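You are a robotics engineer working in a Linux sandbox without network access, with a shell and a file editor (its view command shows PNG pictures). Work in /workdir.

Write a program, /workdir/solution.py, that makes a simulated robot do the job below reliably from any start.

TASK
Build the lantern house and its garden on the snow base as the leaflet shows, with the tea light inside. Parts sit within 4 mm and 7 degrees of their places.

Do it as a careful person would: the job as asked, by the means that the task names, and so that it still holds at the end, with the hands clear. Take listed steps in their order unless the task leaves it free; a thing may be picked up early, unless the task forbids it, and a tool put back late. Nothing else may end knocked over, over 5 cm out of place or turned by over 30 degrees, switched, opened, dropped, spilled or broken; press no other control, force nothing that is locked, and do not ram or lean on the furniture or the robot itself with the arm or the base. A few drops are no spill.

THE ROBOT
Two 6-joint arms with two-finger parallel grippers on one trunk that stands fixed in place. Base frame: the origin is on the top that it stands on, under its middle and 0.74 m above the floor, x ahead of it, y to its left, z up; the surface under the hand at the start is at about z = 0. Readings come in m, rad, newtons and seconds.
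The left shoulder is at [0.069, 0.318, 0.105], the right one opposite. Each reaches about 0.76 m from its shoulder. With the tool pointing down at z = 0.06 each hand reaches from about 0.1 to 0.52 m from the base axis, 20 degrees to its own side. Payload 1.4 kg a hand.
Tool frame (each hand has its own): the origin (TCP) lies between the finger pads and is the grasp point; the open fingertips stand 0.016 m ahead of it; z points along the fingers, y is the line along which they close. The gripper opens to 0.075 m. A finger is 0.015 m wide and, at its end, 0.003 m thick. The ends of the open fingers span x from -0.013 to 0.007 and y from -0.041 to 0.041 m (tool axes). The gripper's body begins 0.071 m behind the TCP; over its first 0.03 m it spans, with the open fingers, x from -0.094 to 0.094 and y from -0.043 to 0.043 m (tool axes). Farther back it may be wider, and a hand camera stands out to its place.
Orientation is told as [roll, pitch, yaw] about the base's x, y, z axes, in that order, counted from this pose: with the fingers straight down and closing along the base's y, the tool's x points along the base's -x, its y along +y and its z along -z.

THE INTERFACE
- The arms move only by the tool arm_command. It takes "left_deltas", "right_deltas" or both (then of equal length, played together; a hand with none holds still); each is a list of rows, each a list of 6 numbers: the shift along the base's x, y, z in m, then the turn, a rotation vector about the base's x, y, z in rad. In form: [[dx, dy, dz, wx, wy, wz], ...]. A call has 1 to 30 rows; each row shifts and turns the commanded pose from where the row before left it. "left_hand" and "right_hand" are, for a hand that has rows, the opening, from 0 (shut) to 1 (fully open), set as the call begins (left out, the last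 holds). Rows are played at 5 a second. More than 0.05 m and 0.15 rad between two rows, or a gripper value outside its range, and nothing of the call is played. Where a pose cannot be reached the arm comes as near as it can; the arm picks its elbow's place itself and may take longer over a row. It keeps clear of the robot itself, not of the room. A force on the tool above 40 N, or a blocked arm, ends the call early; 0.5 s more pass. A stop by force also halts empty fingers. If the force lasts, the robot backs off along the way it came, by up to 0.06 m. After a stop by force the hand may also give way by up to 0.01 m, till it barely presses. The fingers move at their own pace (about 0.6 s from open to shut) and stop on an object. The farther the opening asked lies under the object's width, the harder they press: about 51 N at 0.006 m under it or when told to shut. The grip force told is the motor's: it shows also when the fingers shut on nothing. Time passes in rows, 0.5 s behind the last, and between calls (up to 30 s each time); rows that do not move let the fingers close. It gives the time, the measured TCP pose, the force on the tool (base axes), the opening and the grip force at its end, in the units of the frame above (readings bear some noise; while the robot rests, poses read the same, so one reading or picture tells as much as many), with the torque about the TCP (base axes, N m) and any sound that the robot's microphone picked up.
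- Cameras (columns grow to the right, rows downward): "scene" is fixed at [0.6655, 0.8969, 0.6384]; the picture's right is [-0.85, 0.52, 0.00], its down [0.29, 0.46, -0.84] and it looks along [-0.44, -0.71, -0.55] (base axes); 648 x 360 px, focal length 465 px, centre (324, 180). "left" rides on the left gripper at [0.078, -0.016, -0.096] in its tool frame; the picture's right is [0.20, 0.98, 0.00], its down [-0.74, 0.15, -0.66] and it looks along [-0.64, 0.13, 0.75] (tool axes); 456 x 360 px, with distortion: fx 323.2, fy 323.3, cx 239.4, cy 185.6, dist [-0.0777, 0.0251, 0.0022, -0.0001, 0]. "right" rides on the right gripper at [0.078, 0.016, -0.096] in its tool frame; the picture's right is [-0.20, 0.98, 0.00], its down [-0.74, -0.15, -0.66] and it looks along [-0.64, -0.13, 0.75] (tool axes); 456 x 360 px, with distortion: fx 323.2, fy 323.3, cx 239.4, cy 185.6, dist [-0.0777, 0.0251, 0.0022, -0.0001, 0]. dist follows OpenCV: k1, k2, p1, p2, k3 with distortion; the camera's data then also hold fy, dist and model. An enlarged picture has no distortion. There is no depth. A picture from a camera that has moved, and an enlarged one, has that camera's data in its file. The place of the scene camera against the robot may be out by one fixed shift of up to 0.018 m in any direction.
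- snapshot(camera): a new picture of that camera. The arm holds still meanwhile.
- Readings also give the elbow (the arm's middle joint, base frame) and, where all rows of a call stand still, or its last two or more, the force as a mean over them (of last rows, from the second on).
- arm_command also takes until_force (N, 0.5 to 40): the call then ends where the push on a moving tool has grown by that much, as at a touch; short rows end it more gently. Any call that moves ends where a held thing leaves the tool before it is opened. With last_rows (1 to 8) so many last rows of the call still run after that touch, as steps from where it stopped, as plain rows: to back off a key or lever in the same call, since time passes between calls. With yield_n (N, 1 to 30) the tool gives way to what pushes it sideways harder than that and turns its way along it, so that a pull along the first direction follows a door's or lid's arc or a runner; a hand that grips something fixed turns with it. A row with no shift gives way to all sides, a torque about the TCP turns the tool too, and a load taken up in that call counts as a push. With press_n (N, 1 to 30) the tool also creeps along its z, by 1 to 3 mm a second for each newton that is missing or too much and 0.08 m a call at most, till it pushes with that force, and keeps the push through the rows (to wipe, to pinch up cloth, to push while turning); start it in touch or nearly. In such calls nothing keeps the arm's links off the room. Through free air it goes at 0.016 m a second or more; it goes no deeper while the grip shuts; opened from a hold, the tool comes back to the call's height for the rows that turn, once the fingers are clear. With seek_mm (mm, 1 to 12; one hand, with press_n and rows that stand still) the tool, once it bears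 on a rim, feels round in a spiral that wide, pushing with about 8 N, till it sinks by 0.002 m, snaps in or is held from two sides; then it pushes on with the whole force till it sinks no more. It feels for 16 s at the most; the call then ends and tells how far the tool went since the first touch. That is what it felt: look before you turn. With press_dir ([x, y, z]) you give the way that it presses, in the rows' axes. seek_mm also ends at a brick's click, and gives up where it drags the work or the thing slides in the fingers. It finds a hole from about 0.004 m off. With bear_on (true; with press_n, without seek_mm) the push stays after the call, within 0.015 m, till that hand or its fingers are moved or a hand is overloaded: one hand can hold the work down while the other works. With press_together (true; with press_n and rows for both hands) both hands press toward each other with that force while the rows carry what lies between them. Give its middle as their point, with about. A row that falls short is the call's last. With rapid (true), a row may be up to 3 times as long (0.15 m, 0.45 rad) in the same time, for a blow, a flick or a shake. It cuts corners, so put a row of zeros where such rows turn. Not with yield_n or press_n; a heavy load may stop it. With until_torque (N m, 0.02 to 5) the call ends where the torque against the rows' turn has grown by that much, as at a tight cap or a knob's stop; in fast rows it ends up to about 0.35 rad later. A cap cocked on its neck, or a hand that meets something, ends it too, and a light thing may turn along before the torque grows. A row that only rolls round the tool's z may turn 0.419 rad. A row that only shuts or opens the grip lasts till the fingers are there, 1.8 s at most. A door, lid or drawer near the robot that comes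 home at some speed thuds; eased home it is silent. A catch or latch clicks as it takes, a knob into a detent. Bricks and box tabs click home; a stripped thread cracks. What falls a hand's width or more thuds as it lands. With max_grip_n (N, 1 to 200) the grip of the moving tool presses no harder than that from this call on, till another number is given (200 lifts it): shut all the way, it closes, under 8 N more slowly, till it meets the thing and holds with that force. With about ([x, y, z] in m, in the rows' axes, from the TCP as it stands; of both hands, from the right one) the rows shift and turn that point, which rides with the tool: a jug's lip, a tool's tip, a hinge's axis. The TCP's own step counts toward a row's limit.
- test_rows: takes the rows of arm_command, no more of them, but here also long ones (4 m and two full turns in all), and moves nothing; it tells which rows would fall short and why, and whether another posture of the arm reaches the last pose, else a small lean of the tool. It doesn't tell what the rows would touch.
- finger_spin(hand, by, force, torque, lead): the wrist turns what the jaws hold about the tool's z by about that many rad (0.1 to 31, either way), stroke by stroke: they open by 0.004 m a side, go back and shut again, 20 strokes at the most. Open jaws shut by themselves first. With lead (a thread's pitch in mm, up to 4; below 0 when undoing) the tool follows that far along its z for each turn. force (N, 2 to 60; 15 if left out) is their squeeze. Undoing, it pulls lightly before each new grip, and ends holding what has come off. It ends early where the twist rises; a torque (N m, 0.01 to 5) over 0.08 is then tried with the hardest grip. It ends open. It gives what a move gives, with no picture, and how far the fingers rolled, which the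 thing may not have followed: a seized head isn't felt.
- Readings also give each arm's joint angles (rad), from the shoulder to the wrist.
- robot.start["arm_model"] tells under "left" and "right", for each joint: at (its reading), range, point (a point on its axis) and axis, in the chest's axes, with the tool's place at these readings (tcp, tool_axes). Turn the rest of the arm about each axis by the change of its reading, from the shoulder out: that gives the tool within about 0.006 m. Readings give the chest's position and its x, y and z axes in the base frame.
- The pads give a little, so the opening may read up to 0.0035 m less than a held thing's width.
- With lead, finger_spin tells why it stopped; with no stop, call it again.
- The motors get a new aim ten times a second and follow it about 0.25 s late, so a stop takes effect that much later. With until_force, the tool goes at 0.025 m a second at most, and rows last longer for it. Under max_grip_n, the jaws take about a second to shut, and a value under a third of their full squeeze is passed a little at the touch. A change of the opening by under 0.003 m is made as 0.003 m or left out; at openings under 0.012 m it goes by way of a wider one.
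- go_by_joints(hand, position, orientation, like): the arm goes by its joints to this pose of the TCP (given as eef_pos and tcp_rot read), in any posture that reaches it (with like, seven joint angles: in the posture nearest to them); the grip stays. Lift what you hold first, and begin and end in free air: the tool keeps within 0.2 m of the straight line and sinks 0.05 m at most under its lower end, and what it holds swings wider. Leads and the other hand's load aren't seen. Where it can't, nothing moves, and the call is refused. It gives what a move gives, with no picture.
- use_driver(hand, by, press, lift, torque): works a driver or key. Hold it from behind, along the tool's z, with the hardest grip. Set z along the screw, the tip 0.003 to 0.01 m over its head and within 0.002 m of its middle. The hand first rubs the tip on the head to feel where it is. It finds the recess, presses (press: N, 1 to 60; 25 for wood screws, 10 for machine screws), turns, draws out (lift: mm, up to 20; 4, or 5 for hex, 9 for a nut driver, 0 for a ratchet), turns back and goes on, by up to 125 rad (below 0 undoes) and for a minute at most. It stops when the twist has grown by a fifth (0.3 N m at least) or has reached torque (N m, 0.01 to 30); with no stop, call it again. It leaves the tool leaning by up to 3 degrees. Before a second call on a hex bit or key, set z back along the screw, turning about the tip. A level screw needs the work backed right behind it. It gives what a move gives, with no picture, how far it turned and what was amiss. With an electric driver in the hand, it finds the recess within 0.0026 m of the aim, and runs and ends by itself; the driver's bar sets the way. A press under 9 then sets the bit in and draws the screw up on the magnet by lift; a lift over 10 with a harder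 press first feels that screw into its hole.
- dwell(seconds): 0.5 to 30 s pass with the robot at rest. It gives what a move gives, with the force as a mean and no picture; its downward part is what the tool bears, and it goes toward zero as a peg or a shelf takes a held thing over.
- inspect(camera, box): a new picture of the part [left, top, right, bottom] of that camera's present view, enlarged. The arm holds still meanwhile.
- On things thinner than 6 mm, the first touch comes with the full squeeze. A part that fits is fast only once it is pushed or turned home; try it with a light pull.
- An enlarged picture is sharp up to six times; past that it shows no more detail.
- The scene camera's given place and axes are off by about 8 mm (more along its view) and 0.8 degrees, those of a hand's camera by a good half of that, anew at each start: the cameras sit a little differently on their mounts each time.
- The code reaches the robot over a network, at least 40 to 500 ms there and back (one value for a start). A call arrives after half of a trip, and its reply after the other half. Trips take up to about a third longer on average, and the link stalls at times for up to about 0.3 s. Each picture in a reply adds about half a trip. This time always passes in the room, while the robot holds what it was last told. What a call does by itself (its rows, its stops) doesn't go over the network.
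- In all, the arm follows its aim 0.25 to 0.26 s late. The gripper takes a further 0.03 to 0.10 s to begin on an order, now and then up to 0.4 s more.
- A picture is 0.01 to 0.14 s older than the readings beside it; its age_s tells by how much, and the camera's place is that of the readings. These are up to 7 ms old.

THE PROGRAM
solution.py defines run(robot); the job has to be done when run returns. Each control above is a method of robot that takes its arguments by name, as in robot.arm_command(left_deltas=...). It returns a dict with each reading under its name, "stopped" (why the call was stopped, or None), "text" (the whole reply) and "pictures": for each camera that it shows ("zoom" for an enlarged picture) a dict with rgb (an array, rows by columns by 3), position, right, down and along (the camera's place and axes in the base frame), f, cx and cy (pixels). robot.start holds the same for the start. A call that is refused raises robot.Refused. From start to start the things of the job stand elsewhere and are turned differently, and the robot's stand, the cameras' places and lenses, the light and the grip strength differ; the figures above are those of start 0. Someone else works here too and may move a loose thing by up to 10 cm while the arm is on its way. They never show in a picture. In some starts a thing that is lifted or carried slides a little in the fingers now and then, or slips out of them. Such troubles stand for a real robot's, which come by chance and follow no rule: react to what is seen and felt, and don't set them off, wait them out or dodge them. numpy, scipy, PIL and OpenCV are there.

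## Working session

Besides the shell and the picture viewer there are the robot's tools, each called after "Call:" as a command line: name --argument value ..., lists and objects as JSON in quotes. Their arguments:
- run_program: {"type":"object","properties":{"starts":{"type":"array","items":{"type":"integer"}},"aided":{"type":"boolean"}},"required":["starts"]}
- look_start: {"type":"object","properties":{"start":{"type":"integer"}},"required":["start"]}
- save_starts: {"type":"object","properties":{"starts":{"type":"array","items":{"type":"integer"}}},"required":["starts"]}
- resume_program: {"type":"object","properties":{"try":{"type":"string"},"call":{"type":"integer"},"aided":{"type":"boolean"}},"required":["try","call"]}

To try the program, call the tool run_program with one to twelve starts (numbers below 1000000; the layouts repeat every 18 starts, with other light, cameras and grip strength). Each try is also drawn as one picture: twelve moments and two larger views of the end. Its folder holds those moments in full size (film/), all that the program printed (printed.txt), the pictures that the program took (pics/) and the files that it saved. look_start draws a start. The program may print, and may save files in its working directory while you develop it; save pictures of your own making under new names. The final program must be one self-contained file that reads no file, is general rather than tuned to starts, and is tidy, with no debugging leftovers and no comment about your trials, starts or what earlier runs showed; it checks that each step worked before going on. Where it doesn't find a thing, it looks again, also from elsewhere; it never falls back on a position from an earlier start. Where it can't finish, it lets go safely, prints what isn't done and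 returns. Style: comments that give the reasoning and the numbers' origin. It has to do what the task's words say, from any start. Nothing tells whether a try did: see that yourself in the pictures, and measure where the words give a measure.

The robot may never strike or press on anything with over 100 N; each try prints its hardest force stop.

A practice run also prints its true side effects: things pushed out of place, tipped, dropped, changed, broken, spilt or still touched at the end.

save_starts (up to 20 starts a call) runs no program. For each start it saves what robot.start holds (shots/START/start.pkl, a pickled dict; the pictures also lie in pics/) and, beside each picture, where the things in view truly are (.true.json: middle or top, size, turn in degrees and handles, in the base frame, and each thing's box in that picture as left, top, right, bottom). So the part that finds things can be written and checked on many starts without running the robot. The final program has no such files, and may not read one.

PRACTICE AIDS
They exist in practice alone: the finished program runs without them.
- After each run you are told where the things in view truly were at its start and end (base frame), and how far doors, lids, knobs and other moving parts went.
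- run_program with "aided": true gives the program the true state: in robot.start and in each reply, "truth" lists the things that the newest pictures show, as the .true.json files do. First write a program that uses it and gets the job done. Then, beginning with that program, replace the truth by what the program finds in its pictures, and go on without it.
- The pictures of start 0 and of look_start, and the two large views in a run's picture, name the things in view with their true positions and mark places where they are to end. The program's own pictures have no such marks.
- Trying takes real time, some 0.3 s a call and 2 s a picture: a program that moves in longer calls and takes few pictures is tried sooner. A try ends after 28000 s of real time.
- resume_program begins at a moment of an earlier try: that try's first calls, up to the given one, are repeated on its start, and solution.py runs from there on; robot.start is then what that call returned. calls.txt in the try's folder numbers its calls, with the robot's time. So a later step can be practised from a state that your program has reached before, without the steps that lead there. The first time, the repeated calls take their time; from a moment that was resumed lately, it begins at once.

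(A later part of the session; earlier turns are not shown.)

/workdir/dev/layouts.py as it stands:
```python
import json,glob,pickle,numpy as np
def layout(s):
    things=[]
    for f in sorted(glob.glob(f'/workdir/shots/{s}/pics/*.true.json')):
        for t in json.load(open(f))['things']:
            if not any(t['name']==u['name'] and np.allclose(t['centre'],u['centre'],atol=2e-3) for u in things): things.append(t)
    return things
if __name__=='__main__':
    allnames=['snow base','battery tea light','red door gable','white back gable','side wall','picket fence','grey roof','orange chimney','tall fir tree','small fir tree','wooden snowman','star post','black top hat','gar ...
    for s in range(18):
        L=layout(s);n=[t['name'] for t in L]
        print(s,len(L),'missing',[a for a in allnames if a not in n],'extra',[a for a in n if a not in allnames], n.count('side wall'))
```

```bash
cd /workdir; cat src/h_scene.py src/i_grasp.py
```

```text
# ---------------------------------------------------------------- finding the things

# Joint angles after the first. Surveying, the camera looks down from 0.49 m and the hand stays within 0.21 m of the foot.
SURVEYING = [-0.70, 1.62, 1.44, 1.05, 1.85]
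PARKED = [-0.25, 0.75, 0.35, 1.57, 0.0]
SWEEP_END, SWEEP_STEP = 40 * DEG, 35 * DEG
# Big and plain things come first, so that they are not mistaken for the small ones.
SEARCH_ORDER = ("base", "rack", "garden block", "roof", "red gable", "left wall", "right wall", "white gable", "tall tree",
                "small tree", "tea light", "snowman", "chimney", "star", "fence", "hat")


class Scene:
    """What is known of the table, and the looks that find it out."""

    def __init__(self, robot):
        self.arms = [Arm(robot, hand) for hand in HANDS]
        self.things = kit()
        self.base, self.leaflet = self.things["base"], self.things["leaflet"]
        self.shots, self.sightings = [], []
        self.parking = {arm: np.r_[max(arm.q[0], 0), PARKED] for arm in self.arms}
        for arm in self.arms:
            self.sightings += Shot(arm, robot.start["pictures"][arm.hand]).sight_fingers()

    def other(self, arm):
        return self.arms[arm is self.arms[0]]

    def bodies(self, but=()):
        return [(t.body, t.pose, 0) for t in self.things.values() if t.found and t not in but]

    def borne(self, thing):
        """What the thing bears, and where each is in its frame."""
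        direct = {t: t.on_host for t in self.things.values() if t.host is thing}
        return {**direct, **{top: T @ on for t, T in direct.items() for top, on in self.borne(t).items()}}

    def whole(self, thing, parts):
        """The shape of the thing with these of the parts that it bears."""
        pieces = [piece for t, T in self.borne(thing).items() if t in parts for piece in t.body.pieces_at(T)]
        return Body(*thing.body.pieces, *pieces) if pieces else thing.body

    def obstacles(self, arm, but=()):
        """Everything that this arm must keep clear of. The room's wall is right behind the leaflet."""
        other = self.other(arm)
        fixed = [(MAST, np.eye(4), 0), (FOOT, foot_pose(other.hand), 0), *UNSEEN, *other.as_obstacles(0.015)]
        if self.leaflet.found:
            fixed.append((WALL, self.leaflet.pose @ spot(0, 290, 0), 0))
        return [(body, T, margin + arm.doubt) for body, T, margin in fixed + self.bodies([arm.load, *but])]

    def travel(self, arm, goal, but=(), rest=1):
        rows = route(arm, arm.q, goal, self.obstacles(arm, but), arm.gap, arm.cargo())
        if rows is None:
            raise Trouble(f"the {arm.hand} arm finds no free way")
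        arm.play(rows, rest)

    def park(self, arm):
        if np.abs(arm.q - self.parking[arm]).max() > 0.15:
            self.travel(arm, self.parking[arm], rest=0)

    def look(self, arm):
        shot = arm.look()
        fixed = [(MAST, np.eye(4))] + [(FOOT, foot_pose(hand)) for hand in HANDS]
        lumps = [apply(T, lump) for body, T in fixed for lump in body.lumps]
        shot.robot_lumps = lumps + arm.lumps() + self.other(arm).lumps()
        self.shots.append(shot)
        return shot

    def look_from(self, arm, postures, rest=2):
        """Take a picture from the first of these postures that the arm can get to."""
        self.park(self.other(arm))
        for q in postures[:3]:
            try:
                self.travel(arm, q, rest=rest)
                return self.look(arm)
            except Trouble:
                pass

    def first_sweep(self):
        """Nothing is known yet, so each arm draws in over its foot and only turns from there towards the middle."""
        for arm in self.arms:
            q = arm.q
            rise = inverse(arm.hand, stepped(arm.pose, np.r_[0.03 * EZ, turn(2, -SIDE[arm.hand] * q[0])[:3, :3] @ EY * -0.12]))[0]
            arm.play(paced(arm.hand, dense([q, rise, [q[0], -0.5, 1.6, 1.3, *q[4:]], [q[0], *SURVEYING]])))
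        for arm in self.arms:
            start = arm.q[0]
            for swing in np.linspace(start, SWEEP_END, int(np.ceil((SWEEP_END - start) / SWEEP_STEP)) + 1):
                arm.play(paced(arm.hand, dense([arm.q, [swing, *SURVEYING]])), rest=2)
                self.look(arm)
            arm.play(paced(arm.hand, dense([arm.q, [self.parking[arm][0], *SURVEYING], self.parking[arm]])), rest=0)

    def within_reach(self, poses):
        x, y, z = place_of(poses).T
        return (x > -0.15) & (np.hypot(x - arm_foot("left")[0], np.maximum(np.abs(y) - arm_foot("left")[1], 0)) < 0.68)

    def sight_base(self, shot):
        """Find the base in one picture, however the camera may point, and keep what that tells about the arm."""
        def possible(T):
            near = norm(place_of(T) - place_of(self.base.pose)) < 0.12 if self.base.found else self.within_reach(T)
            return near & (np.abs(T[:, 2, 3]) < 0.06) & (tilt_of(T) < 0.15)

        poses = refine([shot], self.base, guesses([shot], self.base.body, self.base.rests, 3000), possible, 0.07, 3)[0]
        starts = [T @ guise for T in poses for guise in self.base.guises] + [self.base.pose] * self.base.found
        fits = [Fit(self.base.body, T, [shot], [0.03] * 3 + [0.1] * 3, shot.pose, (16, 10, 7, 6, 4, 3, 2)) for T in starts]
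        fit = max(fits, key=Fit.merit, default=None)
        if fit and fit.support > 0.75 and fit.count > 170:
            self.sightings.append(Sighting(shot.arm, shot, fit, inverse(shot.arm.hand, shot.reading)[0]))
            self.base.pose = calibrate(self.arms, self.sightings, self.base.pose if self.base.found else fit.pose)
            for each in self.shots:
                each.locate()

    def sighted(self, arm):
        return [s.q for s in self.sightings if s.arm is arm and s.q is not None]

    def calibrate_arm(self, arm, wanted=4):
        """Look at the base from postures that differ as much as may be."""
        wanted += len(self.sighted(arm))
        for _ in range(8):
            points = apply(self.base.pose, self.base.body.skin[self.base.body.skin[:, 1, 2] > 0.5, 0][::3])
            q, shown = views(arm, points, self.obstacles(arm), (0.22, 0.55), arm.gap, count=20000)
            novelty = cdist(q, np.reshape(self.sighted(arm) + [arm.q], (-1, 6))).min(1)
            shot = self.look_from(arm, q[np.argsort(-np.minimum(shown.mean(1), 0.7) * 6 - np.minimum(novelty, 2))])
            if shot:
                self.sight_base(shot)
            if len(self.sighted(arm)) >= wanted:
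                arm.doubt = 0
                return

    def search(self, thing, shots, near=None):
        """The likeliest pose of a thing that rests on the table, with what it bears, and how well the pictures bear it out."""
        def possible(T):
            return self.within_reach(T) if near is None else norm((place_of(T) - place_of(near))[:, :2]) < thing.body.radius + 0.03

        borne = self.borne(thing)
        for shot in shots:
            shot.known = shot.table.copy()
            shot.explain(shot.robot_lumps, (BLACK, SLATE, WHITE))
            for t in self.things.values():
                if t.found and t is not thing and t not in borne:
                    shot.explain([apply(t.pose, lump) for lump in t.body.lumps], None if t.printed else t.body.paints)
        sought = Thing(thing.name, self.whole(thing, borne), guises=2) if borne else thing
        poses = refine(shots, sought, guesses(shots, sought.body, sought.rests, 3000), possible, keep=3)[0]
        if len(sought.guises) == 2 > len(sought.turns):
            poses = (poses[:2, None] @ sought.guises).reshape(-1, 4, 4)
        best = None, 0
        for T in poses:
            fit = Fit(sought.body, T, shots, [0.02, 0.02, 0.002, 0.01, 0.01, 0.2], reaches=(8, 6, 4, 3), obstacles=self.bodies([thing, *borne]))
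            score = fit.support * agreement(shots, sought.body, fit.pose[None], 0.1 * sought.body.radius)[0]
            if score > best[1]:
                best = fit.pose, score
        return best

    def look_at(self, thing, T, arms=None, towards=None, side=np.zeros(3)):
        """A close, slanting picture of the thing if it has pose T.

        If it may be, it is taken from the thing's given side, and by a short way from the posture `towards`."""
        points = apply(T, thing.body.skin[::len(thing.body.skin) // 40 + 1, 0])
        distances = np.array([0.17, 0.27]) + 1.3 * thing.body.radius
        options = []
        for arm in arms or self.arms:
            q, shown = views(arm, points, self.obstacles(arm), distances, arm.gap, arm.cargo(), count=8000)
            eyes = place_of(forward(arm.hand, q) @ arm.mount)
            for k, eye in enumerate(eyes):
                shown[k] &= ~hidden(eye, points, self.bodies([thing, *self.borne(thing), arm.load]))
            way = norm((q - (arm.q if towards is None else towards)) * JOINT_LEVER)
            sight = unit(eyes - points.mean(0))
            prices = way + 2 * np.abs(sight[:, 2] - 0.8) - 2 * shown.mean(1) - 2 * sight @ T[:3, :3] @ side + bool(arm.load)
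            options += [(price, arm, posture) for price, posture in zip(prices, q)]
        for _, arm, posture in sorted(options, key=lambda option: option[0])[:4]:
            shot = self.look_from(arm, [posture])
            if shot:
                return shot

    def find(self, thing, first):
        """Search the pictures from number `first` on, and make sure of the best guess from near by."""
        T, score = self.search(thing, self.shots[first:])
        shot = score > 0.02 and self.look_at(thing, T)
        if shot:
            T0, s0 = T, score
            T, score = self.search(thing, [shot], T)
            print("find", thing.name, round(s0, 2), round(score, 2), T is not None and (place_of(T) - place_of(T0)).round(3))
            if score > 0.12:
                thing.put(None, T)
        return thing.found

    def take_stock(self, first):
        """Find all that is missing, in the pictures from number `first` on and in as many more as it takes."""
        for attempt in range(12):
            missing = [self.things[name] for name in SEARCH_ORDER if self.things[name].on_host is None]
            if not missing:
                return
            if not any([self.find(thing, first) for thing in missing]):
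                points = self.table_points()
                if missing[0].last_place is not None:
                    points = points[norm(points - missing[0].last_place) < 0.15 + 0.05 * attempt]
                self.look_around(points, self.shots[first:])
        raise Trouble(f"the {missing[0].name} is nowhere to be seen")

    def survey(self):
        self.first_sweep()
        for shot in self.shots:
            self.sight_base(shot)
        if not self.base.found:
            raise Trouble("the base is nowhere to be seen")
        self.leaflet.pose = self.search(self.leaflet, [shot for shot in self.shots if self.sighted(shot.arm)])[0]
        for arm in self.arms:
            self.calibrate_arm(arm)
        self.take_stock(0)

    def track(self, thing, shot, usual, most, frame=None):
        """Fit a thing, with the plates in its slots, near where it is thought to be. Tells whether it is there, or None if too
        little of it is in view to say.

        It is off by about `usual` unless the picture is clearly explained better with `most`. Both are mm and degrees,
        about the thing's foot unless a frame is given."""
        frame = pose(p=place_of(thing.pose)) if frame is None else frame
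        plates = [t for t in self.borne(thing) if t.name in SLOTS]
        body, others = self.whole(thing, plates), self.bodies([thing, *plates])
        best = None
        for doubt, count in ((usual, 3), (most, 9)):
            doubt = np.array(doubt) * np.repeat([MM, DEG], 3)
            starts = frame @ stepped(np.eye(4), doubt * RANDOM.normal(size=(count, 6))) @ inv(frame) @ thing.pose
            fit = max((Fit(body, thing.pose, [shot], doubt, frame, (8, 6, 4, 3, 2), others, T) for T in (thing.pose, *starts)), key=Fit.merit)
            if best is None or fit.merit() > 1.2 * best.merit():
                best, wide = fit, best is not None
            if best.support > 0.75:
                break
        fit = best
        d = step_between(np.eye(4), inv(frame) @ fit.pose @ inv(thing.pose) @ frame)
        print("   track", thing.name, "WIDE" * wide, round(fit.support, 2), fit.count, (d[:3] / MM).round(1), (d[3:] / DEG).round(1))
        shot.fits = getattr(shot, "fits", []) + [(t.name, fit.pose @ T, fit.support) for t, T in {thing: np.eye(4), **{t: t.on_host for t in plates}}.items()]
        if best.expected < 30:
            return None
        if best.support > 0.4:
            thing.pose = best.pose
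        return bool(best.support > 0.4)

    def table_points(self):
        """Places on the table, within reach, where a loose thing could stand."""
        x, y = combinations(np.arange(-0.1, 0.72, 0.03), np.arange(-0.69, 0.7, 0.03))
        points = np.stack([x, y, 0.02 + 0 * x], 1)
        walls = UNSEEN + [(WALL, self.leaflet.pose @ spot(0, 290, 0), 0), (MAST, np.eye(4), 0)]
        walls.append((WALL, self.leaflet.pose @ spot(0, 600, 0), 0))
        return points[self.within_reach(pose(p=points)) & (clearance(points[:, None], np.zeros(1), walls) > 0.02)]

    def look_around(self, points, shots, distances=(0.3, 0.45)):
        """Take the picture that shows most of those points that the shots show least."""
        wanted = np.ones(len(points))
        for shot in shots:
            eye = place_of(shot.pose)
            shown = shot.shows(shot.pixels(points)) & ~hidden(eye, points + 0.01 * EZ, self.bodies())
            wanted *= 1 - shown * np.clip(1.3 - norm(points - eye), 0, 0.8)
        options = []
        for arm in self.arms:
            q, shown = views(arm, points, self.obstacles(arm), distances, arm.gap, arm.cargo(), count=10000)
            gain = (shown @ wanted) * (1 if self.shots[-1].arm is arm else 0.8)
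            if len(q) and not arm.doubt:
                options.append((gain.max(), arm, q[np.argsort(-gain)]))
        for _, arm, postures in sorted(options, key=lambda option: -option[0]):
            shot = self.look_from(arm, postures)
            if shot:
                return shot


# ---------------------------------------------------------------- how to hold a part

LEANS = np.arange(-100, 101, 5) * DEG                    # about the closing line; below 0 the camera sinks
SPARE = 0.012                                            # the fingers open this much wider than the part
BACK = 0.05                                              # the hand comes in, and leaves, along the fingers from this far
HOVER = 0.018                                            # a part is carried to and from this height over its seat


def shortfall(value, least, enough):
    """A price that is nil from `enough` on, 1 at `least` and endless below."""
    return np.where(value < least, np.inf, np.clip((enough - value) / (enough - least), 0, 1) ** 2)


def eased(arm, tools, most):
    """These poses, leant outward by up to `most` where the wrist would otherwise be near its stop."""
    axis = np.cross(unit((place_of(tools) - arm_foot(arm.hand)) * [1, 1, 0]), EZ)
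    options = np.stack([stepped(tools, np.concatenate([0 * axis, share * most * axis], -1)) for share in (0, 0.3, 0.6, 1)])
    best = np.minimum(arm.reach(options)[1], 0.15).argmax(0)
    return np.take_along_axis(options, np.array(best)[None, ..., None, None], 0)[0]


def backed(arm, tools, share=1.0):
    return eased(arm, tools @ shift(z=-share * BACK), share * 0.25)


def raised(arm, tools, thing, aside=np.zeros(3)):
    return eased(arm, pose(p=aside + (thing.depth + HOVER) * EZ) @ tools, 0.1)


class Holds:
    """The ways in which an arm can hold a thing: tool poses in the thing's frame, by grip and lean, and by turn."""

    def __init__(self, arm, thing):
        self.arm, self.thing = arm, thing
        frames, self.widths, tips, price = (np.repeat(x, len(LEANS), 0) for x in zip(*thing.grips))
        leans = np.tile(LEANS, len(thing.grips))
        self.tools = thing.guises @ (frames @ turn(1, leans) @ FINGERS_DOWN @ pose(p=tips[:, None] * EZ - FINGERTIP))[:, None]
        self.prices = np.zeros(self.tools.shape[:2])
        for k, width in enumerate(self.widths):
            balls = tool_balls(arm.hand, width + 2 * MM)
            free = clearance(apply(self.tools[k], balls[:, :3]), balls[:, 3], [(thing.body, np.eye(4), 0)])
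            foot = place_of(inv(self.tools[k, 0] @ arm.mount))
            self.prices[k] = price[k] + shortfall(free, 0.3 * MM, 0.6 * MM) + (np.arctan2(norm(foot[:2]), foot[2]) / 0.5) ** 2

    def prices_at(self, T, obstacles, aside=np.zeros(3)):
        return station_prices(self.arm, self.thing, T, T @ self.tools, self.widths, self.prices, obstacles, aside)


def station_prices(arm, thing, T, tools, widths, prices, obstacles, aside):
    """Add to these prices what it costs to take the thing from pose T with each tool pose, or to leave it there."""
    reach = norm((place_of(tools) - arm_foot(arm.hand))[..., :2])
    prices = prices + (np.pi - tilt_of(tools)) ** 2 + (reach / 0.55) ** 4
    rooms, free = np.ones_like(prices), np.ones_like(prices)
    itself = [(thing.body, T, -4 * MM)]
    for way, more in ((lambda x: x, []), (lambda x: shift(z=thing.depth + 3 * MM) @ x, []),
                      (lambda x: raised(arm, x, thing, aside), []), (lambda x: backed(arm, x, 0.5), itself),
                      (lambda x: backed(arm, x), itself)):
        for width in np.unique(widths):
            k = np.nonzero(np.isfinite(prices) & (rooms > 0.04) & (free > 2 * MM) & (widths == width)[:, None])
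            if len(k[0]):
                q, room = arm.reach(way(tools[k]))
                rooms[k] = np.minimum(rooms[k], room)
                free[k] = np.minimum(free[k], np.minimum(*gaps(arm, q, obstacles + more, width + SPARE)))
    return prices + 3 * shortfall(rooms, 0.04, 0.3) + 4 * shortfall(free, 2 * MM, 0.01)


def turning_price(turned_by):
    """What it costs to leave a thing turned so far from how it should stand: it has to be taken once more."""
    angle = np.abs(yaw_of(turned_by))
    return np.where(angle > 1e-3, 8 + 3 * angle, 0)
```

```bash
cd /workdir; cat src/j_job.py; cat dev/common.py dev/e7.py dev/blob.py dev/build.sh
```

```text
# ---------------------------------------------------------------- building

# A chamfer of 1.2 mm leads a tab or peg in, and the hand lands to about 0.7 mm. A picture tells a seat's place as well
# as that across the line of sight, but worse along it. So a part is dabbed onto its seat, each time where the mouth is
# now likeliest to be, till it sinks; the height at which a dab is stopped tells what the picture could not.
LEAD_IN, ACROSS_SIGHT, ALONG_SIGHT, TOUCH = 1.2 * MM, 0.7 * MM, 2 * MM, 0.6 * MM
DAB_HEIGHT, DAB_DEPTH = 4 * MM, 5.5 * MM                 # the arm gives 2 mm a newton, so a dab that misses presses with 2 N
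FRONT = -EY


class Job(Scene):
    def aside(self, thing):
        return thing.goal_host.pose[:3, :3] @ thing.aside

    def plan(self, thing, arms):
        """The cheapest arm and hold (tool pose in the thing, width) that serve both to take the thing and to seat it."""
        best = np.inf, None, None, None
        for arm in arms:
            holds, obstacles = Holds(arm, thing), self.obstacles(arm, [thing])
            leaving = holds.prices_at(thing.goal, obstacles, self.aside(thing))
            if len(thing.turns) > 1:
                leaving = leaving.min(1, keepdims=True)
            elif len(thing.guises) > 1:
                leaving = np.min([np.roll(leaving, k, 1) + turning_price(thing.guises[k]) for k in range(ROUND)], 0)
            prices = holds.prices_at(thing.pose, obstacles) + leaving
            k = np.unravel_index(prices.argmin(), prices.shape)
            if prices[k] < best[0]:
                best = prices[k], arm, holds.tools[k], holds.widths[k[0]]
                info = k[0] // len(LEANS), round(LEANS[k[0] % len(LEANS)] / DEG)
        if best[1] is None:
            raise Trouble(f"no hold on the {thing.name}")
        print("  plan", best[1].hand, round(best[0], 1), info)
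        return best[1:]

    def sight_host(self, host, shot, frame=None):
        """Make sure of something that lies flat on the table and bears others."""
        if self.track(host, shot, [3, 3, 1.5, 0.3, 0.3, 0.7], [10, 10, 2, 0.4, 0.4, 4], frame) is False:
            host.lose()
            raise Trouble(f"the {host.name} is not where it was")

    def sight(self, thing, shot, again=False):
        """Make sure of a thing that is to be taken."""
        if not shot:
            raise Trouble(f"there is no view of the {thing.name}")
        if thing.host and not again:
            self.sight_host(thing.host.host or thing.host, shot)
        usual = [1.5, 1.5, 1, 0.5, 0.5, 1] if again else [3, 3, 1.5, 0.7, 0.7, 3]
        if not self.track(thing, shot, usual, [6, 6, 2, 4, 4, 10]):
            thing.lose()
            raise Trouble(f"the {thing.name} is not where it was")

    def sight_face(self, thing, arms=None):
        """Find which way a thing looks whose outline is the same all round, by looking from its likeliest front."""
        shots = []
        for _ in range(4):
            shots.append(self.look_at(thing, thing.pose, arms, side=FRONT))
            self.sight(thing, shots[-1])
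            doubt, others = [2 * MM] * 3 + [1 * DEG, 1 * DEG, 15 * DEG], self.bodies([thing])
            fits = [Fit(thing.body, T, shots[-1:], doubt, T, (4, 3, 2), others) for T in thing.pose @ thing.guises]
            best = max(fits, key=Fit.merit)
            rivals = [fit.merit() for fit in fits if dot(fit.pose[:3, 1], best.pose[:3, 1]) < 0.9]
            print("   face", round(yaw_of(best.pose) / DEG), round(best.merit()), round(max(rivals)), round(np.median(rivals)))
            thing.pose = best.pose
            if best.merit() > 1.1 * max(rivals):
                return

    def take(self, thing):
        if len(thing.turns) < len(thing.guises) and thing.host is not thing.goal_host:
            self.sight_face(thing)
        arm, hold, width = self.plan(thing, self.arms)
        self.sight(thing, self.look_at(thing, thing.pose, [arm], arm.reach(backed(arm, thing.pose @ hold))[0]))
        for _ in range(3):
            arm, hold, width = self.plan(thing, [arm])
            arm.set_gap(width + SPARE, 1)
            planned = thing.pose @ hold
            self.travel(arm, arm.reach(backed(arm, planned))[0], rest=2)
            self.sight(thing, self.look(arm), again=True)
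            tool = thing.pose @ hold
            if norm(place_of(tool) - place_of(planned)) < 5 * MM:
                break
        else:
            raise Trouble(f"the {thing.name} does not stay put")
        arm.follow([backed(arm, tool, share) for share in (1, 0.8, 0.6, 0.45, 0.3, 0.2, 0.1, 0.05)], 0.004)
        arm.settle(tool, FINGERTIP, 1.3 * MM)
        off = step_between(np.eye(4), inv(tool) @ arm.pose)
        arm.set_gap(0, 4)
        print("  grip", (off * np.repeat([1 / MM, 1 / DEG], 3)).round(1), "gap", round(arm.gap / MM, 1), width / MM)
        if not arm.holds(width):
            self.let_go(arm, width)
            raise Trouble(f"the fingers missed the {thing.name}")
        thing.host, thing.on_host = arm, inv(hold @ stepped(np.eye(4), off * [1, 0, 1, 0, 1, 0]))
        arm.load, arm.load_width = thing, width
        arm.follow([shift(z=thing.depth + 3 * MM) @ tool, *line(shift(z=thing.depth + 3 * MM) @ tool, raised(arm, tool, thing), 0.008, 0.04)], 0.004)

    def let_go(self, arm, width):
        """Stop pushing, open the fingers where they are, and draw them back."""
        tool = arm.pose
        arm.follow([tool] * 2, 0.004)
        arm.set_gap(width + SPARE, 3)
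        arm.load = None
        arm.follow([backed(arm, tool, share) for share in (0.1, 0.2, 0.3, 0.45, 0.6, 0.8, 1, 1)])

    def sight_seat(self, thing, shot, first=False):
        """See where the seat is and, if the thing is held, how it sits in the fingers."""
        self.sight_host(self.base, shot, pose(p=place_of(thing.goal)))
        if thing.goal_host is not self.base:
            self.track(thing.goal_host, shot, [1.5, 1.5, 1, 0.5, 0.5, 0.5], [3, 3, 2, 3, 3, 2])
        if thing.host is shot.arm:
            usual = [1.5, 0.5, 1.5, 1.5, 0.6, 0.5] if first else [0.4, 0.3, 0.4, 0.3, 0.3, 0.3]
            self.track(thing, shot, usual, [4, 1, 4, 2, 7, 2], shot.arm.pose)

    def seating(self, arm, thing):
        """The pose in which the held thing is best left on its seat."""
        options = thing.turns if len(thing.turns) > 1 else thing.guises
        prices = turning_price(options) * (len(thing.turns) == 1)
        lenient = [(body, T, margin - 3 * MM) for body, T, margin in self.obstacles(arm)]
        prices = station_prices(arm, thing, thing.goal, (thing.goal @ options @ inv(thing.on_host))[None],
                                np.array([arm.load_width]), prices, lenient, self.aside(thing))[0]
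        if not np.isfinite(prices.min()):
            raise Trouble(f"the {thing.name} cannot be seated as it is held")
        return options[prices.argmin()]

    def seat(self, arm, thing):
        guise = self.seating(arm, thing)

        def tool(foot):
            """The tool pose that puts the thing's foot at this place, counted from the middle of the seat's mouth."""
            return thing.goal @ pose(p=foot + thing.depth * EZ) @ guise @ inv(thing.on_host)

        def foot():
            return place_of(inv(thing.goal) @ thing.pose) - thing.depth * EZ

        def lower(place, heights, angles):
            pivot, presses = place_of(thing.on_host), np.clip(-heights, 0, DAB_DEPTH)[:, None]
            sideways = arm.downward(pivot) @ thing.goal[:3, :3] * [1, 1, 0]
            arm.follow(rocking(tool(place + heights[:, None] * EZ + presses * sideways), pivot, angles), 0.004)

        for attempt in range(3):
            above = raised(arm, tool(-thing.depth * EZ), thing, self.aside(thing))
            if attempt and norm(place_of(above) - place_of(arm.pose)) < 8 * MM:
                break
            self.travel(arm, arm.reach(above)[0], rest=2)
            self.sight_seat(thing, self.look(arm), not attempt)
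        mark(self, "over " + thing.name)
        sight = unit(place_of(inv(thing.goal) @ arm.pose @ arm.mount) - thing.depth * EZ)
        mouths = RANDOM.standard_t(4, (3000, 4)) @ np.vstack([ACROSS_SIGHT * np.eye(3), ALONG_SIGHT * sight])
        nearness = np.exp(-(cdist(mouths[:500, :2], mouths[:, :2]) / LEAD_IN) ** 2)
        odds, first_place = np.ones(len(mouths)), None
        wobbly = thing.goal_host is not self.base
        for dab in range(18):
            aim = np.r_[mouths[(nearness @ odds).argmax(), :2], np.average(mouths[:, 2], weights=odds)]
            if wobbly or dab % 6 == 0:
                arm.follow([tool(aim + DAB_HEIGHT * EZ)], 0.004)
                arm.settle(tool(aim + DAB_HEIGHT * EZ), place_of(thing.on_host), 1.2 * MM)
                self.sight_seat(thing, self.look(arm))
                first_place = place_of(thing.goal) if first_place is None else first_place
            lower(aim, np.r_[[DAB_HEIGHT] * 4, np.linspace(DAB_HEIGHT, -DAB_DEPTH, 7), [-DAB_DEPTH] * 5],
                  [14, 11, 8, 4, 0, 0, 0, 0, 12, 14, 14, 12, 9, 5, 0, 0])
            landed = foot()
            print("   dab", (aim / MM).round(1), (landed / MM).round(1), arm.force)
            pressed = DAB_DEPTH
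            while pressed < thing.depth + 2 * MM and foot()[2] < aim[2] - pressed + 0.55 * DAB_DEPTH:
                pressed += DAB_DEPTH
                lower(np.r_[landed[:2], aim[2]], -np.minimum(pressed - np.r_[3.6, 1.8, [0] * 6] * MM, thing.depth + 4 * MM), [10, 12, 14, 12, 9, 5, 0, 0])
                print("     on", (foot() / MM).round(1), arm.force)
            drift = (place_of(thing.goal) - first_place) @ thing.goal[:3, :3] * [1, 1, 0]
            if wobbly and norm(drift) > 1.5 * MM:
                print("     back", (drift / MM).round(1))
                lower(foot() - drift, np.full(6, -3 * MM), [10, 12, 9, 5, 0, 0])
            if foot()[2] < aim[2] - 0.6 * thing.depth:
                self.sight_seat(thing, self.look(arm))
                print("   home", ((foot() - aim + thing.depth * EZ) / MM).round(1), arm.force)
                if norm(foot() - aim + thing.depth * EZ) < 3.5 * MM:
                    self.let_go(arm, arm.load_width)
                    return thing.put(thing.goal_host, thing.goal @ guise)
            if foot()[2] < aim[2] - DAB_DEPTH:
                arm.follow([tool(np.r_[foot()[:2], aim[2] + DAB_HEIGHT])], 0.003)
            odds *= 1 - 0.8 * np.exp(-(norm(mouths[:, :2] - landed[:2]) / LEAD_IN) ** 4)
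            odds *= (1 + ((mouths[:, 2] - landed[2] - 0.3 * MM) / TOUCH) ** 2) ** (-2 / (1 + dab))
            arm.trim[:3] += 0.5 * thing.goal[:3, :3] @ ((aim - landed) * [1, 1, 0])
        arm.follow([tool(aim + DAB_HEIGHT * EZ), tool(HOVER * EZ)], 0.004)
        raise Trouble(f"the {thing.name} does not go in")

    def sits(self, thing, shot):
        """Whether the picture shows the thing in its place, with a margin against the 4 mm and 7 degrees allowed."""
        self.sight_seat(thing, shot)
        seen = self.track(thing, shot, [1, 1, 1, 1, 1, 1], [3, 3, 4, 4, 4, 5])
        miss = thing.miss()
        print("   sits", seen, (miss * np.repeat([1 / MM, 1 / DEG], 3)).round(1))
        if seen and norm(miss[:3]) < 3 * MM and norm(miss[3:]) < 5 * DEG:
            thing.on_host = thing.on_goal_host               # the seat has less play than the picture has error
            return True

    def install(self, thing):
        for _ in range(8):
            try:
                self.take_stock(len(self.shots) - 1)
                if thing.host not in self.arms:
                    self.take(thing)
                arm = thing.host
                self.seat(arm, thing)
                if len(thing.turns) < len(thing.guises):
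                    self.sight_face(thing)
                if self.sits(thing, self.shots[-1] if len(thing.turns) < len(thing.guises) else self.look(arm)):
                    return
                shot = self.look_at(thing, thing.pose)
                if shot and self.sits(thing, shot):
                    return
            except Trouble as trouble:
                print(f"{trouble}; trying again")
                for arm in self.arms:
                    if arm.load and not arm.holds(arm.load_width):
                        arm.load.lose()
                        arm.load = None
        raise Trouble(f"the {thing.name} is not in its place")

    def build(self):
        if not self.base.found:
            self.survey()
        for thing in self.things.values():
            if thing.grips and thing.host is not thing.goal_host:
                mark(self, thing.name)
                self.install(thing)
                self.robot.judge(self, thing)
        for arm in self.arms:
            self.park(arm)


import pickle, time, traceback
np.set_printoptions(precision=4,suppress=True,linewidth=170,legacy='1.25')
NAMES={'snow base':'base','battery tea light':'tea light','red door gable':'red gable','white back gable':'white gable','picket fence':'fence','grey roof':'roof','orange chimney':'chimney','tall fir tree':'tall tree','small fir tree':'small tree','wooden snowman':'snowman','star post':'star','black top hat':'hat','garden block':'garden block','wall block':'rack','lantern house leaflet':'leaflet','side wall':'wall'}
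def pack(s): return (s.rgb.astype(np.uint8),s.lens.focal,s.lens.centre,s.lens.distortion,s.pose,s.blind.astype(np.uint8),s.arm.hand,s.q,s.gap,s.reading,getattr(s,'fits',[]))
class Spy:
    def __init__(s,robot): s.r=robot;s.start=robot.start;s.Refused=robot.Refused;s.truth={};s.n=0;s.log=[];s.seen={};s.done={};s.current=None;s.damaged=None;s.note(robot.start)
    def note(s,r):
        for x in r.get('truth',[]):
            k=NAMES.get(x['name'],x['name'])
            s.truth[k]=[y for y in r['truth'] if y['name']==x['name']]
        sc=s.__dict__.get('sc')
        if sc is None: return
        for x in r.get('truth',[]):
            k=NAMES.get(x['name'],x['name']);c=np.array(x['centre']);held=[a.load.name for a in sc.arms if a.load]
            if k=='wall':
                if not s.done.get('right wall'): continue
                k=min(('left wall','right wall'),key=lambda n:norm(place_of(sc.things[n].goal)-c))
            if k in held or k not in sc.things or (k==s.current and k not in s.seen): s.seen.pop(k,None);continue
            if k in s.seen and (norm(c-s.seen[k][0])>0.0025 or abs(x['tilt']-s.seen[k][1])>3):
                print('  WATCH',s.n+1,k,s.seen[k],'->',c,x['tilt'],x['yaw'])
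                if s.done.get(k) and norm(c-s.done[k])>0.008: s.damaged=k
                s.seen[k]=(c,x['tilt'])
            s.seen.setdefault(k,(c,x['tilt']))
    def brief(s): return [l for l in s.last['text'].splitlines() if not l.startswith(('left','right','time','chest'))]
    def judge(s,sc,thing):
        try:
            b=s.truth['base'][0];B=standing(*b['centre'][:2],0,b['yaw']*DEG);G=B@inv(sc.base.pose)@thing.goal
            g=apply(G,(thing.body.middle*[0,0,1])[None])[0]
            x=min(s.truth['wall' if 'wall' in thing.name else thing.name],key=lambda x:norm(x['centre']-g))
            s.done[thing.name]=list(x['centre']);s.seen[thing.name]=(np.array(x['centre']),x['tilt'])
            print('  TRUE',((x['centre']-g)@B[:3,:3]/MM).round(),'foot',x['foot_top_z'][0],'tilt',x['tilt'],'yaw',round(wrap(x['yaw']*DEG-yaw_of(G))/DEG),'base',b['centre'][:2],b['yaw'])
        except KeyError: pass
    def __getattr__(s,k):
        def f(**kw):
            r=getattr(s.r,k)(**kw);s.note(r);s.last=r;s.n+=1
            s.log.append((k,kw,{a:b for a,b in r.items() if a!='pictures'}))
            if k=='arm_command' and 'seek_mm' not in kw and (r['stopped'] or 'reach' in r['text']):print('  !',s.n,r['stopped'],[l[:200] for l in r['text'].splitlines() if 'reach' in l])
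            if s.damaged and not globals().get('GO_ON'): raise RuntimeError('damaged '+s.damaged)
            return r
        return f
import base64,zlib
def state_of(sc):
    name=lambda h:None if h is None else getattr(h,'name',None) or h.hand
    arms=[{k:(v.__dict__ if k=='lens' else name(v) if k=='load' else v) for k,v in a.__dict__.items() if k!='robot'} for a in sc.arms]
    things={k:(name(t.host),t.on_host) for k,t in sc.things.items()}
    return copy.deepcopy(dict(arms=arms,things=things,parking=[sc.parking[a] for a in sc.arms],n=sc.robot.n,truth=sc.robot.truth,extra={k:v for k,v in sc.__dict__.items() if k in('notes',)}))
def restore(cls,robot,d):
    sc=cls.__new__(cls);sc.robot=robot;sc.things=kit();sc.base,sc.leaflet=sc.things['base'],sc.things['leaflet'];sc.shots,sc.sightings,sc.arms=[],[],[]
    for x in d['arms']:
        a=Arm.__new__(Arm);a.__dict__.update(x);a.robot=robot;a.lens=Lens.__new__(Lens);a.lens.__dict__.update(x['lens']);a.load=x['load'] and sc.things[x['load']];a.load_width=x.get('load_width',0.005);sc.arms.append(a)
    by={**sc.things,**{a.hand:a for a in sc.arms},None:None}
    for k,(h,T) in d['things'].items(): sc.things[k].host,sc.things[k].on_host=by[h],T
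    sc.parking=dict(zip(sc.arms,d['parking']));robot.n=d['n'];robot.truth=d['truth'];sc.__dict__.update(d['extra'])
    return sc
MARKS={}
def mark(sc,label):
    MARKS[label]=state_of(sc);sc.robot.current=label if label in sc.things else sc.robot.current;print('# mark',label,sc.robot.n)
def unblob(b): return pickle.loads(zlib.decompress(base64.b64decode(b)))
def harness(robot,body):
    robot=Spy(robot);t=time.process_time()
    if 'BLOB' in globals(): sc=restore(Job,robot,unblob(BLOB))
    else: sc=Job(robot);sc.robot=robot
    n0=robot.n;robot.sc=sc
    try: body(sc)
    except Trouble as e: print('TROUBLE',e)
    except Exception: print(traceback.format_exc()[-700:])
    print('cpu',round(time.process_time()-t),'calls',robot.n,'pics',len(sc.shots))
    pickle.dump(([pack(s) for s in sc.shots],[('none',{},{})]*n0+robot.log,{k:t.pose for k,t in sc.things.items() if t.found},[(a.errors,a.nominal_mount) for a in sc.arms]),open('out.pkl','wb'))
    pickle.dump(MARKS,open('marks.pkl','wb'))
def body(sc):
    if 'BLOB' in globals():
        for t in sc.things.values():
            if t.grips and t.host is t.goal_host: print(t.name,end='');sc.robot.judge(sc,t)
    sc.build()
def run(robot): harness(robot,body)
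# blob.py run label -> /tmp/blob.py ; prints the call number
import sys,pickle,zlib,base64
d=pickle.load(open(f'/workdir/runs/{sys.argv[1]}/marks.pkl','rb'))[sys.argv[2]]
open('/tmp/blob.py','w').write('BLOB=%r\n'%base64.b64encode(zlib.compress(pickle.dumps(d))).decode());print('call',d['n'])
#!/bin/bash
cd /workdir; cat src/*.py "$@" > solution.py; python -c "import ast;ast.parse(open('/workdir/solution.py').read())"; wc -l solution.py
```

```bash
cd /workdir; cat dev/lg.py dev/lib.py dev/sh.py dev/tr.py dev/ed.py; python dev/lg.py 026_start1 283 293; sed -n '/# mark small tree/,$p' runs/026_start1/printed.txt | head -30; cat runs/026_start4/printed.txt | head -70
```

```text
from lib import *
d=sys.argv[1];a,b=int(sys.argv[2]),int(sys.argv[3])
shots,log,P,E=pickle.load(open(f'/workdir/runs/{d}/out.pkl','rb'))
for i,(k,kw,r) in enumerate(log[a-1:b],a):
    if k!='arm_command': print(i,k);continue
    h=[x for x in HANDS if x+'_deltas' in kw][0];D=np.array(kw[h+'_deltas'])
    print(i,h[0],len(D),(D[:,:3].sum(0)/MM).round(1),{x:y for x,y in kw.items() if 'deltas' not in x},'->',(np.array(r[h+'_eef_pos'])/MM).round(1),r[h+'_wrist_force'],round(r[h+'_finger_gap']/MM,1))
import sys,pickle,time,glob,os
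for _f in sorted(glob.glob('/workdir/src/*.py')): exec(compile(open(_f).read(),_f,'exec'))
sys.path.insert(0,'/workdir/dev')
from v import grid,gam
from layouts import layout
np.set_printoptions(precision=4,suppress=True,linewidth=170)
cam_T=camera_pose
def overlay(pic,body,T,obs=(),s=2,g=0.7,im=None,col=(255,0,255)):
    if im is None: im=cv2.resize(gam(pic.rgb,g),None,fx=s,fy=s,interpolation=cv2.INTER_CUBIC)
    o=Outline(pic,body,T,obs,2);px,cr=o.pixels,o.creases
    for p,c in zip(px,cr): cv2.circle(im,tuple(np.round(((p+.5)*s-.5)*16).astype(int)),12,(0,255,255) if c else col,-1,cv2.LINE_AA,4)
    return im
NAMES={'snow base':'base','battery tea light':'tea light','red door gable':'red gable','white back gable':'white gable','picket fence':'fence','grey roof':'roof','orange chimney':'chimney','tall fir tree':'tall tree','small fir tree':'small tree','wooden snowman':'snowman','star post':'star','black top hat':'hat','garden block':'garden block','wall block':'rack','lantern house leaflet':'leaflet'}
def true_poses(L):
    P={NAMES[t['name']]:standing(*t['centre'][:2],t['foot_top_z'][0],t['yaw']*DEG) for t in L if t['name'] in NAMES}
    if 'rack' not in P: P['rack']=P['white gable']@spot(0,-105,-6.5)
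    for n,y in RACK_SLOTS.items():
        if n not in P: P[n]=P['rack']@spot(0,y,6.5)
    if 'leaflet' not in P: P['leaflet']=standing(0.645,P['base'][1,3],0,-np.pi/2)
    return P
def repic(x):
    rgb,f,c,d,T,bl=x[:6];p=Picture(dict(rgb=rgb,f=f[0],fy=f[1],cx=c[0],cy=c[1],dist=d),pose(rot(rotvec(T[:3,:3])),T[:3,3]));p.blind=bl.astype(np.float32);return p
from lib import *
# show shots with their fits: sh.py run idx...
d=sys.argv[1];shots,log,P,E=pickle.load(open(f'/workdir/runs/{d}/out.pkl','rb'));K=kit();ims=[]
calls=[i for i,x in enumerate(log,1) if x[0]=='snapshot']
for c in sys.argv[2:]:
    x=shots[calls.index(int(c))];p=repic(x);im=gam(p.rgb,0.75).copy()
    for n,T,s in x[10]: overlay(p,K[n].body,T,s=1,im=im,col=(255,0,255) if n!='base' else (0,0,255))
    cv2.putText(im,c,(4,16),0,0.5,(255,255,0),1);ims.append(im)
grid(ims,3)
from lib import *
d=sys.argv[1]
shots,log,P,E=pickle.load(open(f'/workdir/runs/{d}/out.pkl','rb'))
last={}
for i,(k,kw,r) in enumerate(log,1):
    for t in r.get('truth',[]):
        n=NAMES.get(t['name'],t['name'])
        if n not in sys.argv[2:]:continue
        v=(t['centre'],t['yaw'],t['tilt'])
        if v not in last.setdefault(n,[]): print(i,k,n,v);last[n].append(v)
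def sub(fn,a,b):
    fn='/workdir/src/'+fn;s=open(fn).read();assert s.count(a)==1,(fn,a,s.count(a));open(fn,'w').write(s.replace(a,b))
def between(fn,a,b,new):
    fn='/workdir/src/'+fn;s=open(fn).read();assert s.count(a)==1,(fn,a,s.count(a));i=s.index(a);j=s.index(b,i+1) if b else len(s);open(fn,'w').write(s[:i]+new+s[j:])
283 snapshot
284 r 30 [ -60.6 -253.3   -7.5] {} -> [ 191.6 -325.8  151.1] [-0.9, 0.0, 0.0] 21.5
285 snapshot
286 r 1 [0. 0. 0.] {'right_hand': 0.5093333333333333} -> [ 191.  -326.6  151. ] [-1.4, 1.1, -0.1] 38.5
287 r 8 [ 13.8 -17.1 -55. ] {} -> [ 203.4 -343.2   96.4] [-0.2, -0.2, 0.0] 38.5
288 snapshot
289 r 8 [ -0.7   1.1 -47.9] {} -> [ 203.4 -342.3   48.4] [-0.8, 0.7, -0.5] 38.5
290 r 8 [-0.  -0.1 -2.5] {} -> [ 203.  -341.8   44.7] [-0.1, 0.2, -0.7] 38.5
291 r 4 [0. 0. 0.] {'right_hand': 0.0} -> [ 205.2 -341.3   48.5] [1.6, -0.8, 0.4] 24.4
292 r 30 [ 4.  10.9 97.4] {} -> [ 207.2 -331.4  142.6] [0.4, 0.2, -0.8] 24.4
293 r 4 [-0.7 -0.4  2.7] {} -> [ 206.7 -332.1  145.8] [0.1, 0.3, -0.1] 24.4
# mark small tree 283
  plan right 1.3 (1, 0)
   track small tree  0.92 129 [ 5.2 -2.4 -0.7] [-0.4 -0.5  0.1]
  plan right 1.3 (1, 0)
   track small tree  0.91 128 [-0.3  1.6 -0.4] [ 0.  -0.1  0. ]
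  ! 291 stopped in row 1 (right hand): the force on the tool passed its limit at 40 N (the readings are from after the stop); the commanded pose is now the measured one []
the right arm stopped: stopped in row 1 (right hand): the force on the tool passed its limit at 40 N (the readings are from after the stop); the commanded pose is now the measured one; trying again
  plan right 1.3 (1, 0)
  WATCH 292 small tree (array([ 0.2  , -0.343,  0.038]), 0) -> [ 0.205 -0.327  0.13 ] 17 3.0
  WATCH 293 small tree (array([ 0.205, -0.327,  0.13 ]), 17) -> [ 0.205 -0.327  0.134] 18 -1.0
   track small tree WIDE 0.26 36 [-7.1 -2.3  0.5] [ 4.5 -6.6  0.6]
the small tree is not where it was; trying again
  WATCH 295 small tree (array([ 0.205, -0.327,  0.134]), 18) -> [ 0.295 -0.294  0.732] 131 50.0
  WATCH 301 small tree (array([ 0.295, -0.294,  0.732]), 131) -> [-0.095 -0.24   0.184] 25 -92.0
  WATCH 302 small tree (array([-0.095, -0.24 ,  0.184]), 25) -> [-0.061 -0.312  0.133] 19 -79.0
find small tree 0.03 0.04 [-0.03   0.033 -0.021]
  WATCH 304 small tree (array([-0.061, -0.312,  0.133]), 19) -> [ 0.236 -0.178  0.198] 23 61.0
  WATCH 305 small tree (array([ 0.236, -0.178,  0.198]), 23) -> [ 0.275 -0.316  0.197] 29 -2.0
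  WATCH 307 small tree (array([ 0.275, -0.316,  0.197]), 29) -> [-0.1   -0.233  0.15 ] 31 -137.0
  WATCH 308 small tree (array([-0.1  , -0.233,  0.15 ]), 31) -> [-0.1   -0.244  0.148] 31 -132.0
find small tree 0.06 0.11 [-0.003  0.064  0.   ]
  WATCH 310 small tree (array([-0.1  , -0.244,  0.148]), 31) -> [ 0.325 -0.326  0.215] 47 -4.0
  WATCH 311 small tree (array([ 0.325, -0.326,  0.215]), 47) -> [ 0.311 -0.413  0.219] 49 -30.0
  WATCH 313 small tree (array([ 0.311, -0.413,  0.219]), 49) -> [-0.019 -0.118  0.182] 26 -146.0
  WATCH 314 small tree (array([-0.019, -0.118,  0.182]), 26) -> [-0.096 -0.212  0.138] 14 -69.0
find small tree 0.04 0.04 [-0.045  0.031  0.   ]
  WATCH 316 small tree (array([-0.096, -0.212,  0.138]), 14) -> [ 0.149 -0.105  0.229] 41 107.0
  WATCH 317 small tree (array([ 0.149, -0.105,  0.229]), 41) -> [ 0.242 -0.213  0.202] 49 2.0
  WATCH 319 small tree (array([ 0.242, -0.213,  0.202]), 49) -> [-0.069 -0.159  0.153] 40 173.0
find small tree 0.02 0.06 [ 0.047  0.046 -0.021]
find rack 0.19 0.2 [-0.     0.002 -0.004]
find garden block 0.29 0.26 [ 0.    -0.     0.003]
find roof 0.35 0.38 [ 0.     0.    -0.001]
find tall tree 0.27 0.34 [-0.001 -0.001  0.001]
find small tree 0.26 0.28 [-0.005 -0.     0.   ]
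find tea light 0.32 0.44 [-0.003 -0.001  0.002]
find snowman 0.09 0.15 [-0.032 -0.001  0.035]
find chimney 0.28 0.29 [-0.002  0.002  0.001]
find hat 0.18 0 False
find hat 0.15 0.05 [0.03  0.017 0.   ]
TROUBLE the hat is nowhere to be seen
cpu 152 calls 84 pics 36
```

```bash
cd /workdir; python - <<'E'
import json,glob
for f in sorted(glob.glob('shots/1/pics/*.true.json'))[:1]:
    d=json.load(open(f))
    for t in (d if isinstance(d,list) else d.get('things',d)): print(t)
E
python dev/tr.py 026_start1 'small tree' | head -12; python dev/sh.py 026_start1 285 288; ls /tmp/m0.png; cat dev/layouts.py; cat dev/v.py
```

```text
{'name': 'snow base', 'centre': [0.281, -0.147, 0.01], 'size': [0.26, 0.17, 0.02], 'yaw': -85.0, 'tilt': 0, 'foot_top_z': [0.0, 0.02]}
{'name': 'battery tea light', 'centre': [0.246, -0.409, 0.019], 'size': [0.038, 0.038, 0.038], 'yaw': 32.0, 'tilt': 0, 'foot_top_z': [0.0, 0.038]}
{'name': 'red door gable', 'centre': [0.338, 0.096, 0.066], 'size': [0.09, 0.005, 0.12], 'yaw': -90.0, 'tilt': 0, 'foot_top_z': [0.007, 0.126]}
{'name': 'white back gable', 'centre': [0.393, 0.097, 0.066], 'size': [0.09, 0.005, 0.12], 'yaw': -90.0, 'tilt': 0, 'foot_top_z': [0.007, 0.126]}
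{'name': 'side wall', 'centre': [0.228, 0.096, 0.043], 'size': [0.078, 0.005, 0.072], 'yaw': -90.0, 'tilt': 0, 'foot_top_z': [0.007, 0.079]}
{'name': 'side wall', 'centre': [0.283, 0.096, 0.043], 'size': [0.078, 0.005, 0.072], 'yaw': -90.0, 'tilt': 0, 'foot_top_z': [0.007, 0.079]}
{'name': 'picket fence', 'centre': [0.173, 0.095, 0.029], 'size': [0.072, 0.005, 0.045], 'yaw': -90.0, 'tilt': 0, 'foot_top_z': [0.007, 0.051]}
{'name': 'grey roof', 'centre': [0.455, -0.2, 0.04], 'size': [0.12, 0.11, 0.079], 'yaw': 87.0, 'tilt': 0, 'foot_top_z': [0.0, 0.079]}
{'name': 'orange chimney', 'centre': [0.102, -0.104, 0.021], 'size': [0.021, 0.021, 0.042], 'yaw': -180.0, 'tilt': 0, 'foot_top_z': [0.0, 0.043]}
{'name': 'tall fir tree', 'centre': [0.471, -0.489, 0.055], 'size': [0.044, 0.044, 0.11], 'yaw': -111.0, 'tilt': 0, 'foot_top_z': [0.0, 0.11]}
{'name': 'small fir tree', 'centre': [0.2, -0.343, 0.038], 'size': [0.033, 0.033, 0.075], 'yaw': 96.0, 'tilt': 0, 'foot_top_z': [0.0, 0.075]}
{'name': 'wooden snowman', 'centre': [0.292, -0.555, 0.038], 'size': [0.036, 0.036, 0.076], 'yaw': -66.0, 'tilt': 0, 'foot_top_z': [0.0, 0.076]}
{'name': 'star post', 'centre': [0.422, -0.41, 0.063], 'size': [0.034, 0.009, 0.113], 'yaw': -84.0, 'tilt': 0, 'foot_top_z': [0.006, 0.119]}
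{'name': 'black top hat', 'centre': [0.188, -0.495, 0.009], 'size': [0.027, 0.027, 0.018], 'yaw': 141.0, 'tilt': 0, 'foot_top_z': [0.0, 0.018]}
{'name': 'wall block', 'centre': [0.288, 0.096, 0.008], 'size': [0.11, 0.27, 0.016], 'yaw': -90.0, 'tilt': 0, 'foot_top_z': [0.0, 0.016], 'box': [-4, -2, 22, 86]}
{'name': 'garden block', 'centre': [0.419, -0.376, 0.008], 'size': [0.115, 0.21, 0.016], 'yaw': -84.0, 'tilt': 0, 'foot_top_z': [0.0, 0.016]}
1 arm_command small tree ([0.2, -0.343, 0.038], 96.0, 0)
291 arm_command small tree ([0.202, -0.342, 0.038], 92.0, 1)
292 arm_command small tree ([0.205, -0.327, 0.13], 3.0, 17)
293 arm_command small tree ([0.205, -0.327, 0.134], -1.0, 18)
295 arm_command small tree ([0.295, -0.294, 0.732], 50.0, 131)
296 arm_command small tree ([0.295, -0.294, 0.732], 51.0, 131)
301 arm_command small tree ([-0.095, -0.24, 0.184], -92.0, 25)
302 arm_command small tree ([-0.061, -0.312, 0.133], -79.0, 19)
304 arm_command small tree ([0.236, -0.178, 0.198], 61.0, 23)
305 arm_command small tree ([0.275, -0.316, 0.197], -2.0, 29)
307 arm_command small tree ([-0.1, -0.233, 0.15], -137.0, 31)
308 arm_command small tree ([-0.1, -0.244, 0.148], -132.0, 31)
/tmp/m0.png
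import json,glob,pickle,numpy as np
def layout(s):
    things=[]
    for f in sorted(glob.glob(f'/workdir/shots/{s}/pics/*.true.json')):
        for t in json.load(open(f))['things']:
            if not any(t['name']==u['name'] and np.allclose(t['centre'],u['centre'],atol=2e-3) for u in things): things.append(t)
    return things
if __name__=='__main__':
    allnames=['snow base','battery tea light','red door gable','white back gable','side wall','picket fence','grey roof','orange chimney','tall fir tree','small fir tree','wooden snowman','star post','black top hat','garden block','wall block','lantern house leaflet']
    for s in range(18):
        L=layout(s);n=[t['name'] for t in L]
        print(s,len(L),'missing',[a for a in allnames if a not in n],'extra',[a for a in n if a not in allnames], n.count('side wall'))
import sys;sys.path.insert(0,'/workdir/dev')
from core0 import *
def grid(ims,n,fn='/tmp/m0.png',scale=1):
    h=max(i.shape[0] for i in ims);w=max(i.shape[1] for i in ims)
    ims=[np.pad(i,((0,h-i.shape[0]),(0,w-i.shape[1]),(0,0))) for i in ims]
    while len(ims)%n: ims.append(ims[0]*0)
    G=np.vstack([np.hstack(ims[i:i+n]) for i in range(0,len(ims),n)])
    if scale!=1: G=cv2.resize(G,None,fx=scale,fy=scale,interpolation=cv2.INTER_AREA if scale<1 else cv2.INTER_CUBIC)
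    cv2.imwrite(fn,G[...,::-1])
def gam(im,g=0.55): return (255*(im/255.)**g).astype(np.uint8)
```

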